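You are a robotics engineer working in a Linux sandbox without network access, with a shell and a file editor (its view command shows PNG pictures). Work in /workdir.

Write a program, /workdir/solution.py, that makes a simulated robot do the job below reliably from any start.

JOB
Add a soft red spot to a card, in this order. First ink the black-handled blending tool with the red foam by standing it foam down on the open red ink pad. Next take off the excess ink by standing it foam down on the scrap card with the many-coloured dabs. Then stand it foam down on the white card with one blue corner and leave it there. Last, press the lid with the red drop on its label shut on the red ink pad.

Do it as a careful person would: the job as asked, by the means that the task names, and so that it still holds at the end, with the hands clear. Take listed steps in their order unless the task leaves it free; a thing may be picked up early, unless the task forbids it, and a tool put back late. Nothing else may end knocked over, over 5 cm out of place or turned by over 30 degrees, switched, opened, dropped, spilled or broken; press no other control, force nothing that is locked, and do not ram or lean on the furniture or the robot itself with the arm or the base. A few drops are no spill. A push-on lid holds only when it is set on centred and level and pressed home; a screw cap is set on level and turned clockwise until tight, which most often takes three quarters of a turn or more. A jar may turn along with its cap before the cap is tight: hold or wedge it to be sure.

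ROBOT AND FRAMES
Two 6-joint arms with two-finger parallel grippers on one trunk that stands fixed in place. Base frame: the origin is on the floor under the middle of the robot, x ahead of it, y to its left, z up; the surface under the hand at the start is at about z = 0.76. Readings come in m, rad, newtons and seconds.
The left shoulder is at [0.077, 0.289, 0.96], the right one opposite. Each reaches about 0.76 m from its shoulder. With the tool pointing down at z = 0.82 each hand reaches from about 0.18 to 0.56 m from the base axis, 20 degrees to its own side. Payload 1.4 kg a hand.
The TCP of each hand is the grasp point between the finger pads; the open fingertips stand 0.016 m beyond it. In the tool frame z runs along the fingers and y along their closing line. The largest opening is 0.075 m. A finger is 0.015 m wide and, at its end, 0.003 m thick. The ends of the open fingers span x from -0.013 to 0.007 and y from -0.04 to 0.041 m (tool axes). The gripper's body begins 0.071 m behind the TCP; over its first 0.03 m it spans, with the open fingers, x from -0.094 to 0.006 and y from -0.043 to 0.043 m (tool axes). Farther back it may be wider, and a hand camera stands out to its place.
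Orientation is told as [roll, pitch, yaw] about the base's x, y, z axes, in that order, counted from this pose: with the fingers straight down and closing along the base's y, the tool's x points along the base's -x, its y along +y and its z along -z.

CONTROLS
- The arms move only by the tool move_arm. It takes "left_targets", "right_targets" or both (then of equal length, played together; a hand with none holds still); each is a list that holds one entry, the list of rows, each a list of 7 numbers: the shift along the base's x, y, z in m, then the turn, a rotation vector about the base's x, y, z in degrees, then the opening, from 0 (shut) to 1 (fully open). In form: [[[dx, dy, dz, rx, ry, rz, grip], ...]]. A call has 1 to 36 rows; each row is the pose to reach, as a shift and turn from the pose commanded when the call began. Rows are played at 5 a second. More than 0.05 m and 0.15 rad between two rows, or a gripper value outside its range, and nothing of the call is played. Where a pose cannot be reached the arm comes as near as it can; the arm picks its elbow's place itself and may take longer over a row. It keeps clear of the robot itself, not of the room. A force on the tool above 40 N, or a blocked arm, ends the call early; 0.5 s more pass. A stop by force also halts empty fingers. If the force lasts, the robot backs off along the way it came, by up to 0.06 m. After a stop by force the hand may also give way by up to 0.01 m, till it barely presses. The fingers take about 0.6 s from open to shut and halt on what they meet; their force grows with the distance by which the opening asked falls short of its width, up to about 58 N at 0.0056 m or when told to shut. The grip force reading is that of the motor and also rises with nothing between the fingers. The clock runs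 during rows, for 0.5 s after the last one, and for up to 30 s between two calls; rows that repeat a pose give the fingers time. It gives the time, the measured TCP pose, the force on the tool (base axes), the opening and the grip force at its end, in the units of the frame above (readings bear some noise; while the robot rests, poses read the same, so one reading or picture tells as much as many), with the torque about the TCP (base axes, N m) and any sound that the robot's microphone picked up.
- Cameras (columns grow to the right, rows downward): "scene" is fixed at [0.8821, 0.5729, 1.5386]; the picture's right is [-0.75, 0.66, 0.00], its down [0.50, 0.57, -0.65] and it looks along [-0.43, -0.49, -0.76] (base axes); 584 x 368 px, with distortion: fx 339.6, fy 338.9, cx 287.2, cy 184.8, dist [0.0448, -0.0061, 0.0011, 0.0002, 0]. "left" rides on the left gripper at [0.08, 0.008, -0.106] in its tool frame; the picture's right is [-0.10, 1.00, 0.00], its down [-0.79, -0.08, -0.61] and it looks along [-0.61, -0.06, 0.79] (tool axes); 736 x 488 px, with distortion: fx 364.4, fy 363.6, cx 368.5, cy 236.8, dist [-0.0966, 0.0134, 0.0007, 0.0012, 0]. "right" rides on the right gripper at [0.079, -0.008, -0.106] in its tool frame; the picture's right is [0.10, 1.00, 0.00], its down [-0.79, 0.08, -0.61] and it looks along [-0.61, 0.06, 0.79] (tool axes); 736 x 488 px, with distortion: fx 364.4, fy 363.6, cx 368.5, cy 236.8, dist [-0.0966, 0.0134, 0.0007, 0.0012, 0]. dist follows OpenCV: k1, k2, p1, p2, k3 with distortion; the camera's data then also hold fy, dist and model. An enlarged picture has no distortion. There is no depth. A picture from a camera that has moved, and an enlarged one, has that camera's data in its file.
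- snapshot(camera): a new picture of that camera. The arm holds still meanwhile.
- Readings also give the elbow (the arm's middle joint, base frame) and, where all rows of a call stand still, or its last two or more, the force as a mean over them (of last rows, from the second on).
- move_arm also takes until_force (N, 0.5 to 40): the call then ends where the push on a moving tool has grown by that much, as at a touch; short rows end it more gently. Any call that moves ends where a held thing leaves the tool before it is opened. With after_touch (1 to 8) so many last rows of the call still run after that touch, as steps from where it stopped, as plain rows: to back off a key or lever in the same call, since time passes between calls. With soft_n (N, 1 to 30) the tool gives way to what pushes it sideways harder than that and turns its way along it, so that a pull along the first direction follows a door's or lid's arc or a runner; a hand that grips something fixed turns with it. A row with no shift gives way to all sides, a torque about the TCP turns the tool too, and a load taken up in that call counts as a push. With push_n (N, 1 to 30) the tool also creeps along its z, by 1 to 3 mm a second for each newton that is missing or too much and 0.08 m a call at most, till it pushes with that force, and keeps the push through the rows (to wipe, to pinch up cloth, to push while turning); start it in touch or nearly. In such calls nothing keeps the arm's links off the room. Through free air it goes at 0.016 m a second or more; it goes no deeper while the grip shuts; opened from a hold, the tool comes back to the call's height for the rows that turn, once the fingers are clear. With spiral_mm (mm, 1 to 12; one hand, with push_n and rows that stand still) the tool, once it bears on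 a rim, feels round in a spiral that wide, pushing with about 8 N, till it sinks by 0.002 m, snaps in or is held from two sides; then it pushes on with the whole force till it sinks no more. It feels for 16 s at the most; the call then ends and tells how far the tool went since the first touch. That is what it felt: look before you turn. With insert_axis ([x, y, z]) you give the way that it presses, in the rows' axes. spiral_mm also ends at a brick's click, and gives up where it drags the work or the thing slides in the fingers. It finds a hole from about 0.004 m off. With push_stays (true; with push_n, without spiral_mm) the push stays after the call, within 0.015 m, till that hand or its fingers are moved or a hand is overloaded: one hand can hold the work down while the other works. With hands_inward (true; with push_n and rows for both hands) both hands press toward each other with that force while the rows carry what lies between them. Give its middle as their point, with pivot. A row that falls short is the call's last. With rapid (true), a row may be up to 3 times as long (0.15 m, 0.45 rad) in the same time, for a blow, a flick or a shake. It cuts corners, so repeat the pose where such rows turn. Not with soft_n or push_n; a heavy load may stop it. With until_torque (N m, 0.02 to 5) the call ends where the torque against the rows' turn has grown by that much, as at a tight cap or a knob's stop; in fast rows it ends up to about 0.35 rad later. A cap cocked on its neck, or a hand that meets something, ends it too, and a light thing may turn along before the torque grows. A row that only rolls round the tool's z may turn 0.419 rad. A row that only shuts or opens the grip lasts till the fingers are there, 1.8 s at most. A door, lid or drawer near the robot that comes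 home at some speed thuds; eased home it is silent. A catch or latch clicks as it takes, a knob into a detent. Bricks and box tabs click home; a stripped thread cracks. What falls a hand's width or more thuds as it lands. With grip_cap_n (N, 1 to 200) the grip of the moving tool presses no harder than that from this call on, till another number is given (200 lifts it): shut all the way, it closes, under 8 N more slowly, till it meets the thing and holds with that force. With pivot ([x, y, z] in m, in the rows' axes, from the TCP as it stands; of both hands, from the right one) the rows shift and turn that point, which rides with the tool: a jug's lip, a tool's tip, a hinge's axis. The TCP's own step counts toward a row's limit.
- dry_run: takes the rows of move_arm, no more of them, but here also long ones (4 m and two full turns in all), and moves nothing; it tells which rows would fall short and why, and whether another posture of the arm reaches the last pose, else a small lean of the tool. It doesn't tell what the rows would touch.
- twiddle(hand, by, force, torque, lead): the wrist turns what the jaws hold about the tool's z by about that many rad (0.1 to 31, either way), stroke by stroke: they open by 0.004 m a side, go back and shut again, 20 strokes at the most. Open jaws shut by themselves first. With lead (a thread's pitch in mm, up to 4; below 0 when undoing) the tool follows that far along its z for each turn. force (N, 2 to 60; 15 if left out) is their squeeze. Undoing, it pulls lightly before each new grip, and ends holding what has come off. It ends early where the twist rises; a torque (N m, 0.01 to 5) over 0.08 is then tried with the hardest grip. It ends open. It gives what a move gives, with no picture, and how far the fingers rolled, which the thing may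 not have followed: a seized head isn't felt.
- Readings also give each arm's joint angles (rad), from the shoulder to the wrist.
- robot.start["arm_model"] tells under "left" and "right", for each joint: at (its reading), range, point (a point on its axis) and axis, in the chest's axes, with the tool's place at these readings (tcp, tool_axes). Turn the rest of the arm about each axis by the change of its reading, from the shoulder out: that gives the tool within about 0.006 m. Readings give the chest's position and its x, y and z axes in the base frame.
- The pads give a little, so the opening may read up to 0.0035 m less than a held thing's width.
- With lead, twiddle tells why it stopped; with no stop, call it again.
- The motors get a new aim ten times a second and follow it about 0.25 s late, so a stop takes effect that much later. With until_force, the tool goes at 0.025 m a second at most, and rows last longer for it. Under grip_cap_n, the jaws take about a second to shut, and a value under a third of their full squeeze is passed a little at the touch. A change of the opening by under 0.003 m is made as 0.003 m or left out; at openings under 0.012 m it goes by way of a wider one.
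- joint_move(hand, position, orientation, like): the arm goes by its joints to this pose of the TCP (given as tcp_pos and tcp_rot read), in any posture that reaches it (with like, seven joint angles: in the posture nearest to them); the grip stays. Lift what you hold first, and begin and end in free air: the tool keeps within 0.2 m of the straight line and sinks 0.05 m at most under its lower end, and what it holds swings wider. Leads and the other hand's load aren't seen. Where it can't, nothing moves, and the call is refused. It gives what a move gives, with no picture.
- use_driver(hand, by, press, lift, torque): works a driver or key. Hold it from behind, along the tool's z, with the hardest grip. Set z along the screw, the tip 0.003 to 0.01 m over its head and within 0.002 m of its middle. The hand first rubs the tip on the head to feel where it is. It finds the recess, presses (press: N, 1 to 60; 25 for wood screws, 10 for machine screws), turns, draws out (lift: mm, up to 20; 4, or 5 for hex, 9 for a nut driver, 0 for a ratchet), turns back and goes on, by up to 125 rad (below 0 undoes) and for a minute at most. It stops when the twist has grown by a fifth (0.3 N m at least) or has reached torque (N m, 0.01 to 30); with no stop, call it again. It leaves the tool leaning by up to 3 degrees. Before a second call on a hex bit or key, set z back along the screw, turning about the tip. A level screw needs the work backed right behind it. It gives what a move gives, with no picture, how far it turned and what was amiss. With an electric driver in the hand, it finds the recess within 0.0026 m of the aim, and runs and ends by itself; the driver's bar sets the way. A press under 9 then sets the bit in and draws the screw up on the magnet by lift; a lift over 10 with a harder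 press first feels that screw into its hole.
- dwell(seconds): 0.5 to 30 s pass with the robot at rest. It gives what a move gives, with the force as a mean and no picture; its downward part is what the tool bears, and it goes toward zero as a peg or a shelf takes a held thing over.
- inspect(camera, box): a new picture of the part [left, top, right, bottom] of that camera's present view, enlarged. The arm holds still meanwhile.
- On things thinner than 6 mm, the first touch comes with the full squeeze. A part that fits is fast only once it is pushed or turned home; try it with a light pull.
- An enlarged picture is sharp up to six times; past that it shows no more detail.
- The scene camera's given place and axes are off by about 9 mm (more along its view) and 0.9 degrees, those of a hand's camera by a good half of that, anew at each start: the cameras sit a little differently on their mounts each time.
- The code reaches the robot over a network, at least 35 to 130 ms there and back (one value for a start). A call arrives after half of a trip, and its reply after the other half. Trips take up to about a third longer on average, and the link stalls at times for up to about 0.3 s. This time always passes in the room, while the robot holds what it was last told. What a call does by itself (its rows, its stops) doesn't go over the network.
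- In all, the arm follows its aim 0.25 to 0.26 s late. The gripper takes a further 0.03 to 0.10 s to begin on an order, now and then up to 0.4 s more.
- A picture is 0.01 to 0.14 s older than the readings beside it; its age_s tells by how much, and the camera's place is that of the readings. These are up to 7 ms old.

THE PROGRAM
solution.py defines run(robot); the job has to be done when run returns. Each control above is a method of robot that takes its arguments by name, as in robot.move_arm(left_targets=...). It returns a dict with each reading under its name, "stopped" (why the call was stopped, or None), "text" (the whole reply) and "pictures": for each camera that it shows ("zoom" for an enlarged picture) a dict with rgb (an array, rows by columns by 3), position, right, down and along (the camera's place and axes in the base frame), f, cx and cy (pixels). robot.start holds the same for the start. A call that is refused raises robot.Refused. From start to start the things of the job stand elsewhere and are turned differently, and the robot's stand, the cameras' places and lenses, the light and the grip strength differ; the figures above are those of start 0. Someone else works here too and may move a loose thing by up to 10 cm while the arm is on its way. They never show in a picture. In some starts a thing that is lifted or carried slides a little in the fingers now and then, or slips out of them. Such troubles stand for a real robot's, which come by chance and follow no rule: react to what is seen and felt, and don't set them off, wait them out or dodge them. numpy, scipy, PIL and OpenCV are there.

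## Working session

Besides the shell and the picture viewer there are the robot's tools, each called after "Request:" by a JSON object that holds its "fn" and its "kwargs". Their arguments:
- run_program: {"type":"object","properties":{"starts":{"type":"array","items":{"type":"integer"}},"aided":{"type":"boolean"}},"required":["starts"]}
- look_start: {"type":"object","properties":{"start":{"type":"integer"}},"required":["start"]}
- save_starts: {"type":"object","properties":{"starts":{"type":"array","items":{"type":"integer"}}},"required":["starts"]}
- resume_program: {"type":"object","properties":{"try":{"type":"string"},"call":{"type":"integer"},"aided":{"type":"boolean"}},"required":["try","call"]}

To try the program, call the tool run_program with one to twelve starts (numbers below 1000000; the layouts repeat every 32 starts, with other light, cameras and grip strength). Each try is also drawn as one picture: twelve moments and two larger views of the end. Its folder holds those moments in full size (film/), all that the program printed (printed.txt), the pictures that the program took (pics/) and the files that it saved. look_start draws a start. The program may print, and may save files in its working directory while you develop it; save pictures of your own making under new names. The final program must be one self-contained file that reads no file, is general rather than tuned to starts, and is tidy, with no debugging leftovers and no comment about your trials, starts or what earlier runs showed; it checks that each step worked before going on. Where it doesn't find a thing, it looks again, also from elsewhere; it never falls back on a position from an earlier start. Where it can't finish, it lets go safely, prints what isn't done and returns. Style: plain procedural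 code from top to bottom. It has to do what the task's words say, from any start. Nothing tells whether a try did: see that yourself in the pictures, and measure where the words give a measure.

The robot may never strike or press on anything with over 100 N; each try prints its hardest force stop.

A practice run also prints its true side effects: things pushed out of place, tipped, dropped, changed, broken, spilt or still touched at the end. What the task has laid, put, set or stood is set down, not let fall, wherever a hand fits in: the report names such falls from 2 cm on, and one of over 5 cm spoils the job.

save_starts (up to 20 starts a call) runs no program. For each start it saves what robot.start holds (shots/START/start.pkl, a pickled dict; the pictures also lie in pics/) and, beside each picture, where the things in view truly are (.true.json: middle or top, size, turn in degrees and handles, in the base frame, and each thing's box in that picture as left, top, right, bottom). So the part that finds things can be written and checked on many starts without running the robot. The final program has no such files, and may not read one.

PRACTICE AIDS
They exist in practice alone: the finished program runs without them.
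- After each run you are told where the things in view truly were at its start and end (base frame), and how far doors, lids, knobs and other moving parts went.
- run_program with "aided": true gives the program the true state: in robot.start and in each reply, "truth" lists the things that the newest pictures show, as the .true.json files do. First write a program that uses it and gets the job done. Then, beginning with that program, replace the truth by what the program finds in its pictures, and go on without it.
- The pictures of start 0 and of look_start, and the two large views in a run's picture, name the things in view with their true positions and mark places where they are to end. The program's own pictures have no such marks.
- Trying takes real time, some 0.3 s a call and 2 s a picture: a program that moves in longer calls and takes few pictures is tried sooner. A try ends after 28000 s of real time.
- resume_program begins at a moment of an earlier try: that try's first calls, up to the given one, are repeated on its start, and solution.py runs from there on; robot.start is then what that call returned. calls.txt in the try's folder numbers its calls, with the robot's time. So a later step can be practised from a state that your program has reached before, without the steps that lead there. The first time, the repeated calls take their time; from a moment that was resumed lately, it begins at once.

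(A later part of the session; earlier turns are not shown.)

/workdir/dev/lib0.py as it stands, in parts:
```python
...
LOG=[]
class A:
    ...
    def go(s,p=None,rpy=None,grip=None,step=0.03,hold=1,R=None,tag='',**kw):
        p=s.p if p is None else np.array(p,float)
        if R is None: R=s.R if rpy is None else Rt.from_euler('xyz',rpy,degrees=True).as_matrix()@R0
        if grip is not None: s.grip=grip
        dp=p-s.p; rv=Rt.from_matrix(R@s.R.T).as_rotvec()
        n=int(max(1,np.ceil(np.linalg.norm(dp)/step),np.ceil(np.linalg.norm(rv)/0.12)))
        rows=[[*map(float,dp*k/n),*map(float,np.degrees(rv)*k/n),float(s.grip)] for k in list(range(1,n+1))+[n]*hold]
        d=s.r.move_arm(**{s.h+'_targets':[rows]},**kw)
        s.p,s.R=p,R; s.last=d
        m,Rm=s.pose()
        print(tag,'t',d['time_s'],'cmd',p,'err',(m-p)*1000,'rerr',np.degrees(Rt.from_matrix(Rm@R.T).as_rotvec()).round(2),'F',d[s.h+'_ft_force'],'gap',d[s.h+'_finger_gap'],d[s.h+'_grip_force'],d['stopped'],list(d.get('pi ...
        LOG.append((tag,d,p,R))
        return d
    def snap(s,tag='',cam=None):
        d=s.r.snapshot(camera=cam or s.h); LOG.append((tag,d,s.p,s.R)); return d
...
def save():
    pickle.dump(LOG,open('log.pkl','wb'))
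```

View /tmp/m.png

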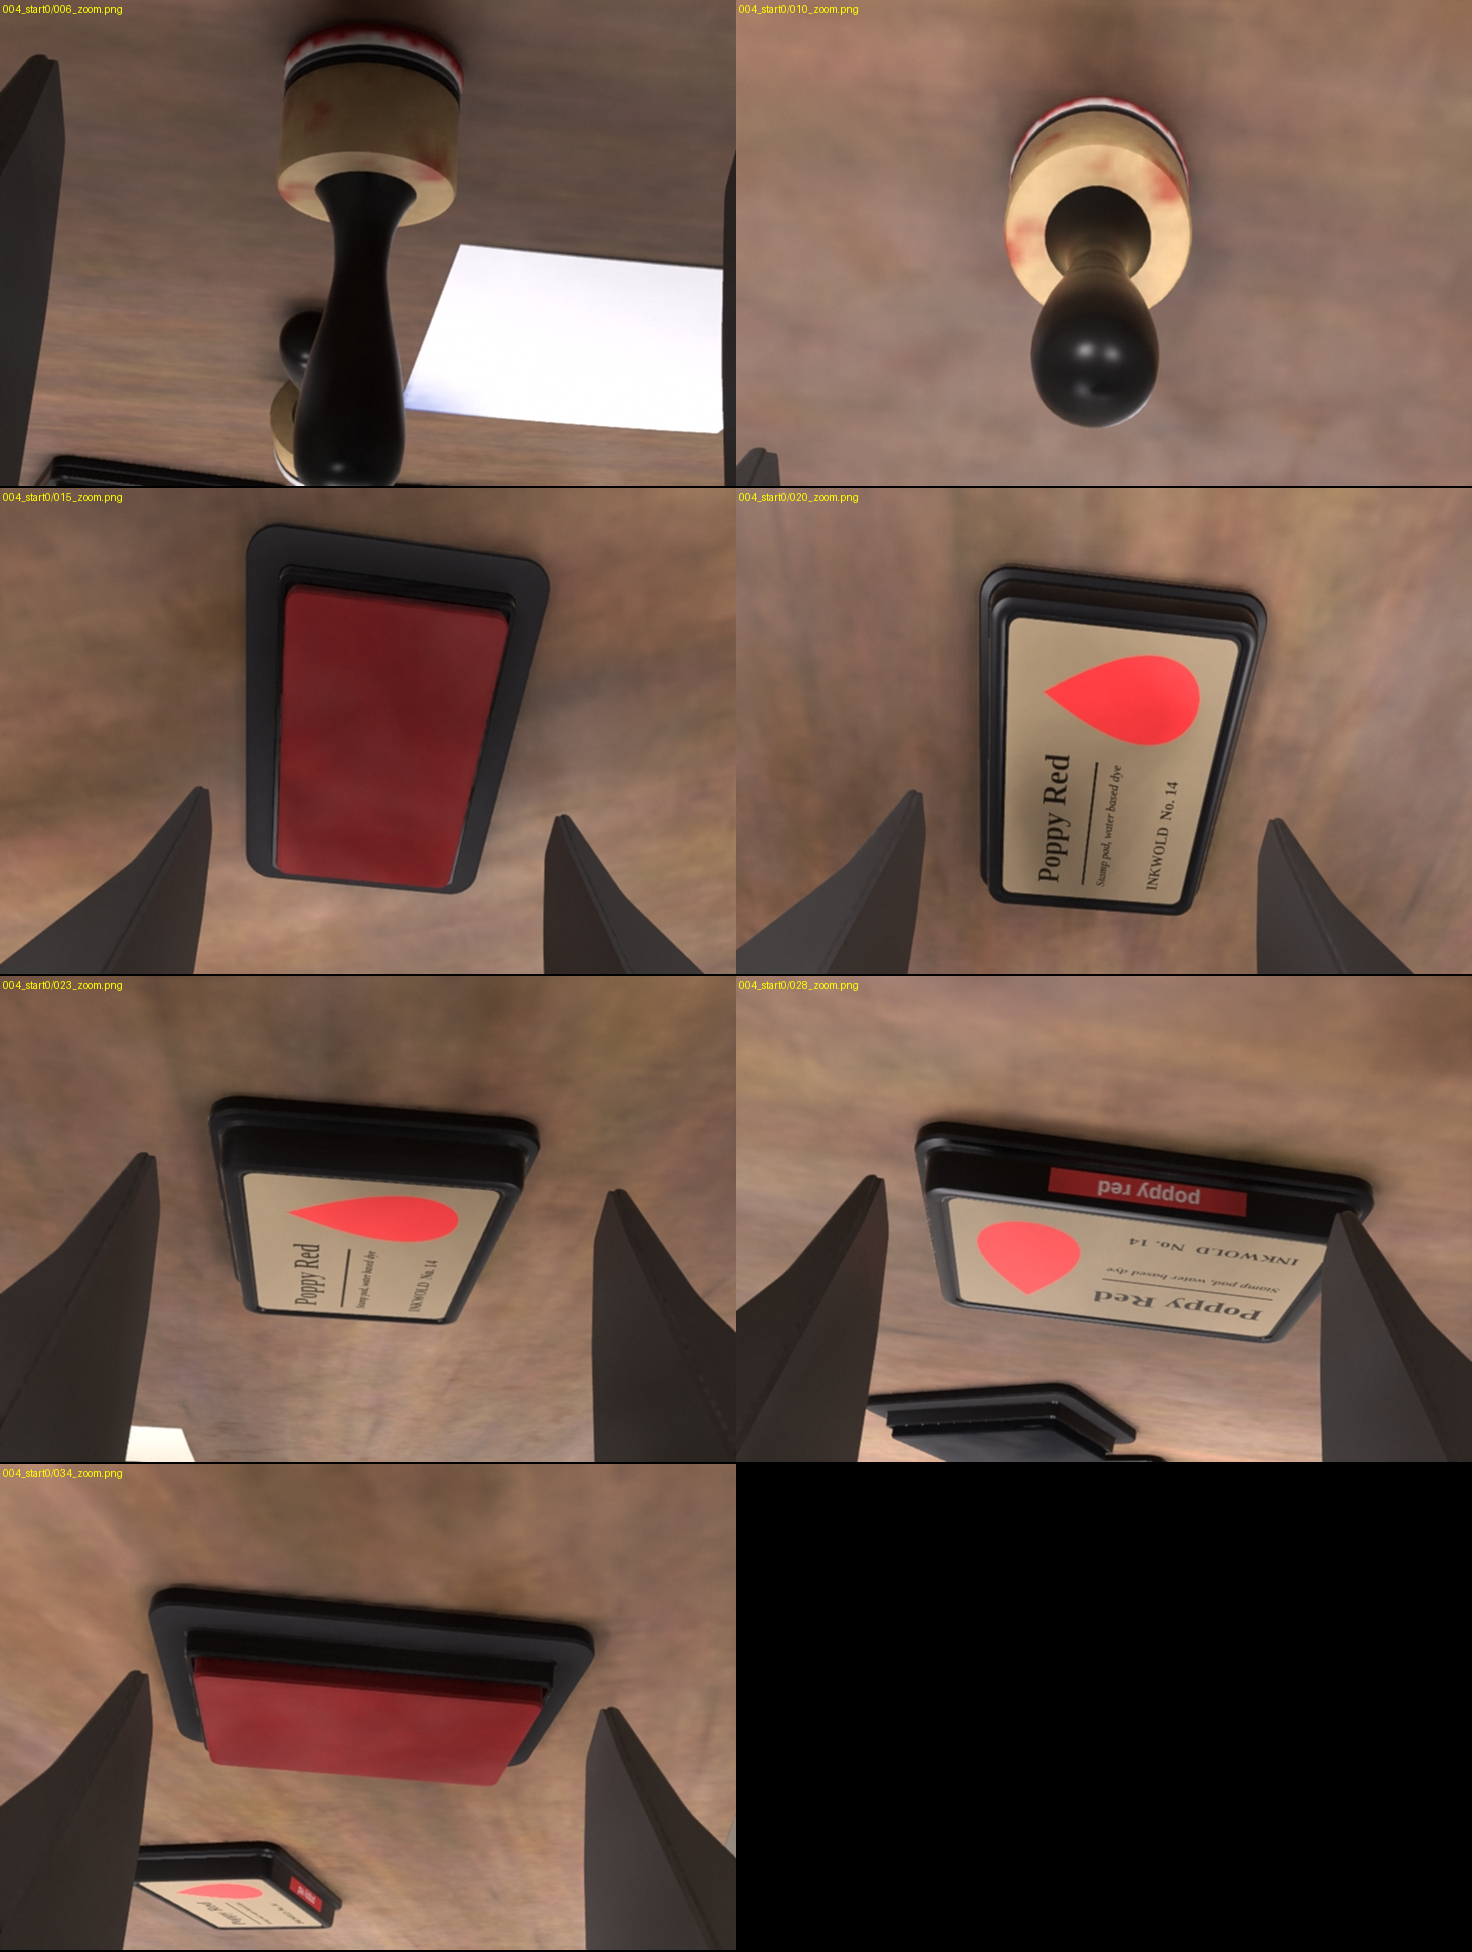

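```bash
cd /workdir; cat > dev/fit0.py <<'E'
import numpy as np, cv2, pickle
from scipy.spatial.transform import Rotation as Rt
from scipy.optimize import least_squares
from scipy.ndimage import map_coordinates, gaussian_filter
np.set_printoptions(precision=4,suppress=True,linewidth=200)
R0=np.diag([-1.,1,-1])
def T_(R,t):
    T=np.eye(4);T[:3,:3]=R;T[:3,3]=t;return T
def ex(v): return T_(Rt.from_rotvec(v[3:]).as_matrix(),v[:3])
def lg(T): return np.r_[T[:3,3],Rt.from_matrix(T[:3,:3]).as_rotvec()]
inv=np.linalg.inv
def ap(T,P): return P@T[:3,:3].T+T[:3,3]
def camT(p): return T_(Rt.from_matrix(np.c_[p['right'],p['down'],p['along']]).as_matrix(),p['position'])
def proj(p,X):
    x,y=X[...,0]/X[...,2],X[...,1]/X[...,2]
    k1,k2,p1,p2,k3=p.get('dist',np.zeros(5))
    r2=x*x+y*y;k=1+r2*(k1+r2*(k2+r2*k3))
    return np.stack([p['cx']+p['f']*(x*k+2*p1*x*y+p2*(r2+2*x*x)),p['cy']+p.get('fy',p['f'])*(y*k+p1*(r2+2*y*y)+2*p2*x*y)],-1)
def rrect(a,b,r,z,n=6):
    P=[]
    for k,(sx,sy) in enumerate([(1,1),(-1,1),(-1,-1),(1,-1)]):
        t=np.linspace(0,np.pi/2,n)+k*np.pi/2
        P.append(np.c_[sx*(a-r)+r*np.cos(t),sy*(b-r)+r*np.sin(t),np.full(n,z)])
    return np.vstack(P)
def outline(p,T,P,step=6):
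    X=ap(T,P); uv=X[:,:2]/X[:,2:]*p['f']
    h=cv2.convexHull(uv.astype(np.float32),returnPoints=False)[:,0]
    I=[];J=[];W=[]
    s=0
    for i,j in zip(h,np.roll(h,-1)):
        L=np.linalg.norm(uv[i]-uv[j])
        ts=np.arange(s,L,step)
        s=(ts[-1]+step-L) if len(ts) else s-L
        for t in ts: I.append(i);J.append(j);W.append(t/L)
    I,J,W=np.array(I),np.array(J),np.array(W)[:,None]
    S=P[I]*(1-W)+P[J]*W
    u=proj(p,ap(T,S)); t=proj(p,ap(T,S+(P[J]-P[I])*1e-3))-u
    n=np.c_[t[:,1],-t[:,0]]; n/=np.linalg.norm(n,axis=1)[:,None]
    return I,J,W,u,n
def search(ch,u,n,rng):
    s=np.arange(-rng-1,rng+1.01,0.5)
    q=u[:,None]+n[:,None]*s[None,:,None]
    v=map_coordinates(ch,[q[...,1],q[...,0]],order=1,cval=np.nan)
    g=(v[:,:-2]-v[:,2:]); g=np.nan_to_num(g)
    k=np.clip(np.argmax(g,1),1,g.shape[1]-2); r=np.arange(len(u))
    a,b,c=g[r,k-1],g[r,k],g[r,k+1]
    d=np.clip(0.5*(a-c)/np.minimum(a-2*b+c,-1e-9),-1,1)
    return s[1:-1][k]+0.5*d,b
E
cat > dev/dims.py <<'E'
import sys; sys.path.insert(0,'dev')
from fit0 import *
L=pickle.load(open('runs/004_start0/log.pkl','rb'))
views={t:d['pictures']['zoom'] for t,d,_,_ in L if 'zoom' in d['pictures']}
def quad(m):
    n,l,st,_=cv2.connectedComponentsWithStats(m.astype(np.uint8)); k=1+np.argmax(st[1:,4])
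    c=cv2.convexHull(cv2.findContours((l==k).astype(np.uint8),0,1)[0][0])
    return cv2.approxPolyN(c,4)[0].reshape(4,2).astype(float)
def init(p,q,a,b,z,T0):
    O=np.array([[a,b,z],[-a,b,z],[-a,-b,z],[a,-b,z]]); best=None
    for qq in [np.roll(x,k,0) for x in (q,q[::-1]) for k in range(4)]:
        r=least_squares(lambda v:np.r_[(proj(p,ap(T0@ex(v),O))-qq).ravel(),v[3:]*60,v[:3]*100],np.zeros(6))
        if best is None or r.cost<best.cost: best=r
    return T0@ex(best.x)
def chans(rgb):
    f=gaussian_filter(rgb.astype(float),(0.8,0.8,0))
    return dict(red=f[...,0]-f[...,1]*0.5-f[...,2]*0.5,lum=f.mean(2),dark=-f[...,0])
def run(names,parts,x0,keys,init_fn,out):
    P=[views[n] for n in names]; C=[chans(p['rgb']) for p in P]
    Ts=[init_fn(p,c) for p,c in zip(P,C)]; x=np.array(x0)
    for rng in [10,6,4,3,2,2]:
        obs=[]
        for vi,(p,c,T) in enumerate(zip(P,C,Ts)):
            for pi,(ch,pts,ok) in enumerate(parts(x)):
                I,J,W,u,n=outline(p,T,pts); d,g=search(c[ch],u,n,rng)
                m=(g>3)&ok(I)&ok(J)
                obs.append((vi,pi,I[m],J[m],W[m],(u+n*d[:,None])[m],n[m]))
        def res(v):
            ps=parts(v[:len(x)]); o=[]
            for vi,pi,I,J,W,q,n in obs:
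                S=ps[pi][1][I]*(1-W)+ps[pi][1][J]*W
                o.append(((proj(P[vi],ap(Ts[vi]@ex(v[len(x)+6*vi:][:6]),S))-q)*n).sum(1))
            return np.concatenate(o+[(v[:len(x)]-x0)*0.3])
        r=least_squares(res,np.r_[x,np.zeros(6*len(P))],loss='cauchy',f_scale=0.2*rng,x_scale='jac')
        x=r.x[:len(x)]; Ts=[T@ex(r.x[len(x)+6*i:][:6]) for i,T in enumerate(Ts)]
    print(dict(zip(keys,x.round(2).tolist())),'med res',np.median(abs(r.fun)))
    ims=[]
    for p,T in zip(P,Ts):
        im=(255*(p['rgb']/255.)**0.55).astype(np.uint8).copy()
        for ch,pts,ok in parts(x):
            u=outline(p,T,pts)[3]
            for a in u: cv2.circle(im,tuple(np.round(a).astype(int)),0,(0,255,0),1)
        ims.append(im[:484])
    return ims,Ts
al=lambda I:np.ones(len(I),bool)
def padparts(x):
    a,b,r,zr,R,zf=x/1000
    felt=np.vstack([rrect(a,b,r,0.0155),rrect(a,b,r,zr)])
    fl=np.vstack([rrect(.048,.0345,R,0),rrect(.048,.0345,R,zf),felt])
    return [('red',felt,al),('dark',fl,lambda I:I<48)]
def padinit(p,c):
    f=p['rgb'].astype(float)
    return init(p,quad((f[...,0]>2*f[...,1])&(f[...,0]>50)),.038,.0245,.0145,inv(camT(p))@ex([0.318,-0.173,0.76,0,0,np.radians(-20)]))
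i1,T1=run(['padz','padsidez'],padparts,[38,24.5,2,12,7,4],'a b r zr R zf'.split(),padinit,'')
def lidparts(x):
    a,b,r,R,zf,A,B,R2,zt=x/1000
    lab=rrect(a,b,r,0.014)
    fl=np.vstack([rrect(.048,.0345,R,0),rrect(.048,.0345,R,zf),rrect(A,B,R2,zt)])
    return [('lum',lab,al),('dark',fl,al)]
def lidinit(p,c):
    dk=(p['rgb'].max(2)<62).astype(np.uint8)
    f=p['rgb'].astype(float); red=(f[...,0]>2*f[...,1])&(f[...,0]>200)
    n,l=cv2.connectedComponents(1-dk,connectivity=4); k=np.bincount(l[red]).argmax()
    return init(p,quad(l==k),.041,.0275,.014,inv(camT(p))@ex([0.42,-0.01,0.76,0,0,np.radians(-90)]))
i2,T2=run(['lidz','lidsidez'],lidparts,[41,27.5,2,7,3,45,31.5,5,13],'a b r R zf A B R2 zt'.split(),lidinit,'')
cv2.imwrite('/tmp/m.png',np.vstack([np.hstack(i1),np.hstack(i2[:2])])[...,::-1])
for n,T,O in zip(['padz','padsidez','lidz','lidsidez'],T1+T2,[ex([0.318,-0.173,0.76,0,0,np.radians(-20)])]*2+[ex([0.42,-0.01,0.76,0,0,np.radians(-90)])]*2):
    Tc=O@inv(T); N=camT(views[n]); print(n,(Tc[:3,3]-N[:3,3])*1000,np.degrees(Rt.from_matrix(Tc[:3,:3]@N[:3,:3].T).as_rotvec()))
E
python3 dev/dims.py
```

```text
{'a': 37.52, 'b': 24.41, 'r': 1.43, 'zr': 10.99, 'R': 7.11, 'zf': 4.68} med res 0.14221270710897768
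{'a': 41.03, 'b': 26.98, 'r': 3.2, 'R': 6.04, 'zf': 5.86, 'A': 45.58, 'B': 31.12, 'R2': 5.34, 'zt': 14.07} med res 0.1791349913682839
padz [-0.9963 -3.3734  4.5992] [0.3333 1.191  1.4298]
padsidez [ 1.8923 -2.4253 -1.8488] [ 0.7913 -0.0965  1.2736]
lidz [  4.6423 -11.3486   0.1703] [0.7743 0.9611 0.8918]
lidsidez [ 2.648  -9.4236  1.0018] [0.0364 0.3357 1.0893]
```

View /tmp/m.png

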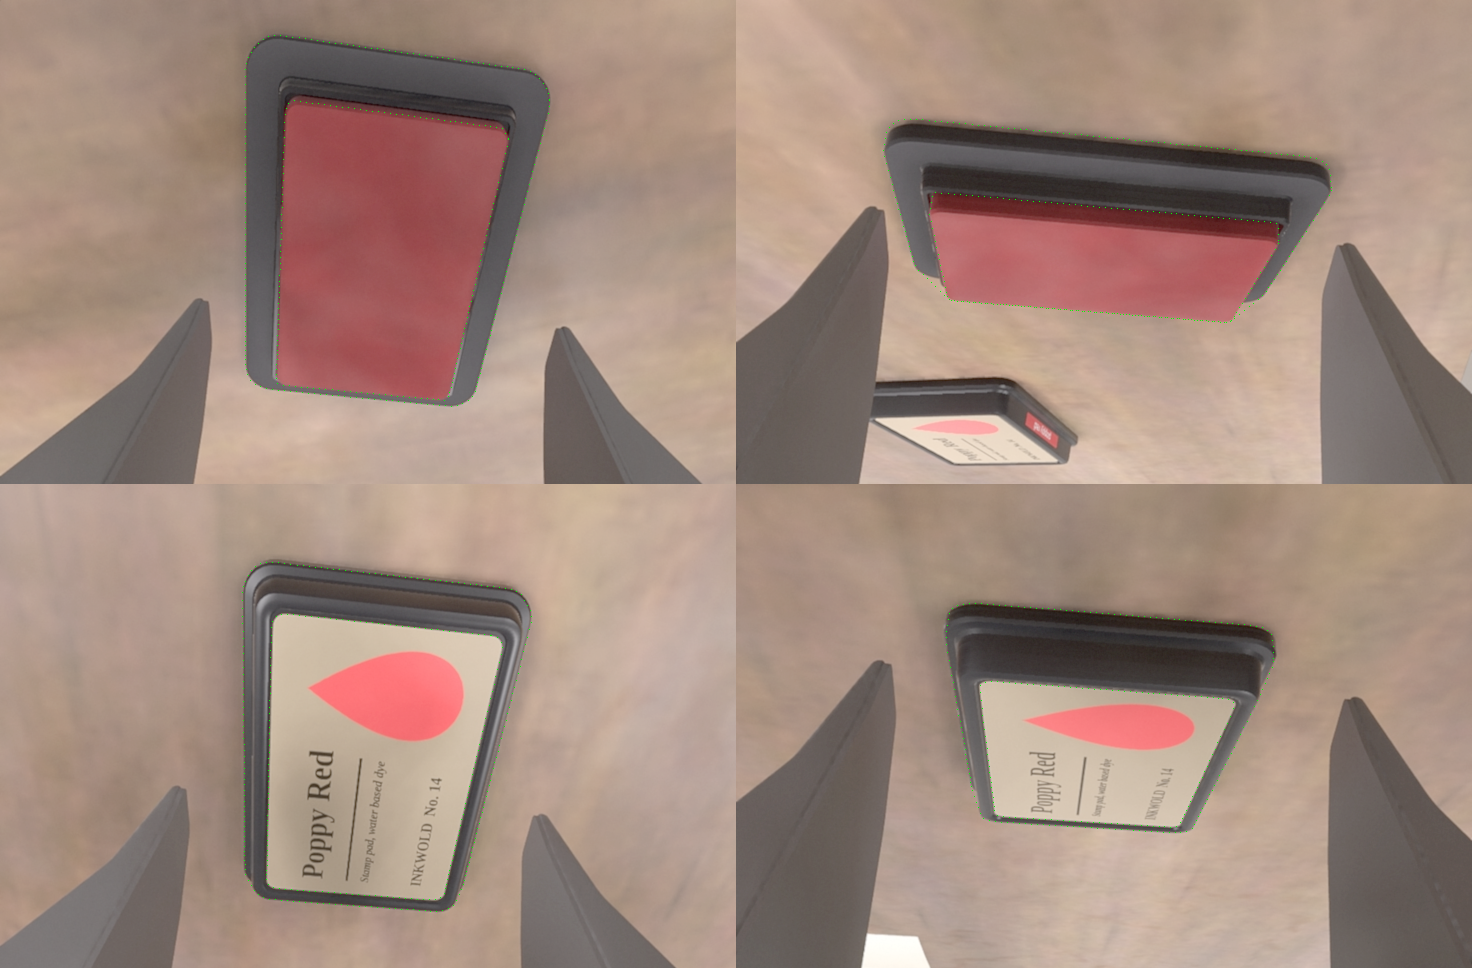

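```bash
cd /workdir; sed -i 's/^        print(tag,/        if VERB: print(tag,/; s/^LOG=\[\]/LOG=[]; VERB=True/' dev/lib0.py; cat dev/lib0.py > solution.py; cat >> solution.py <<'E'
VERB=False
def az(p): return np.degrees(np.arctan2(p[1]+0.3,p[0]-0.06))
def run(robot):
    rng=np.random.default_rng(1)
    LOG.append(('start',robot.start,None,None))
    l=A(robot,'left'); l.go([0.28,0.42,0.97])
    a=A(robot)
    a.go([0.33,-0.27,1.02],[0,0,0]); d=a.snap('survey')
    th={t['name']:t for dd in (robot.start,d) for t in dd['truth']}
    T,P,L,S,W=[np.array(th[n]['centre']) for n in ['blending tool for red ink','red ink pad','red ink pad lid','scrap card with trial dabs','white card with a blue corner']]
    def at(X,z,yaw,tilt,tag,back=0):
        u=np.radians(yaw); p=[X[0]-back*np.cos(u),X[1]-back*np.sin(u),z]
        a.go(p,[0,-tilt,yaw],step=0.04); a.snap(tag)
    at(S,0.93,az(S),25,'S',0.05); at(S,0.88,az(S),25,'S',0.02)
    at(T,0.93,az(T),25,'T',0.05); at(T,0.88,az(T),25,'T',0.05);at(T,0.88,az(T),0,'T',0.0)
    at(W,0.93,az(W),25,'W',0.06); at(W,0.88,az(W),30,'W',0.03)
    at(P,0.90,az(P),25,'P',0.03); at(P,0.88,az(P),0,'P')
    at(P,0.88,az(P)-45,0,'P'); at(P,0.88,az(P)-90,0,'P');at(P,0.88,az(P)-10,0,'P'); at(P,0.88,az(P)+45,0,'P'); at(P,0.88,az(P)+90,0,'P')
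    at(L,0.90,90,0,'L'); at(L,0.85,90,0,'L'); at(L,0.82,90,0,'L'); at(L,0.80,90,0,'L',0.0); at(L,0.82,90,0,'L')
    for k in range(5):
        at(L+np.r_[rng.normal(0,0.004,2),0],0.82+rng.normal(0,0.003),90+rng.normal(0,2),rng.normal(0,2),'Ls')
    at(L,0.88,40,15,'L',0.03)
    a.go([0.33,-0.27,1.02],[0,0,0]); d=a.snap('survey')
    print(robot.dry_run(right_targets=[[[0.1,0,0,0,0,0,1],[0.4,0,-0.1,0,0,0,1],[0,0,0,0,0,150,1]]]))
    for g in (0.5,0.0):
        a.go(grip=g); a.snap('grip')
    save()
E
```

```text
(no output)
```

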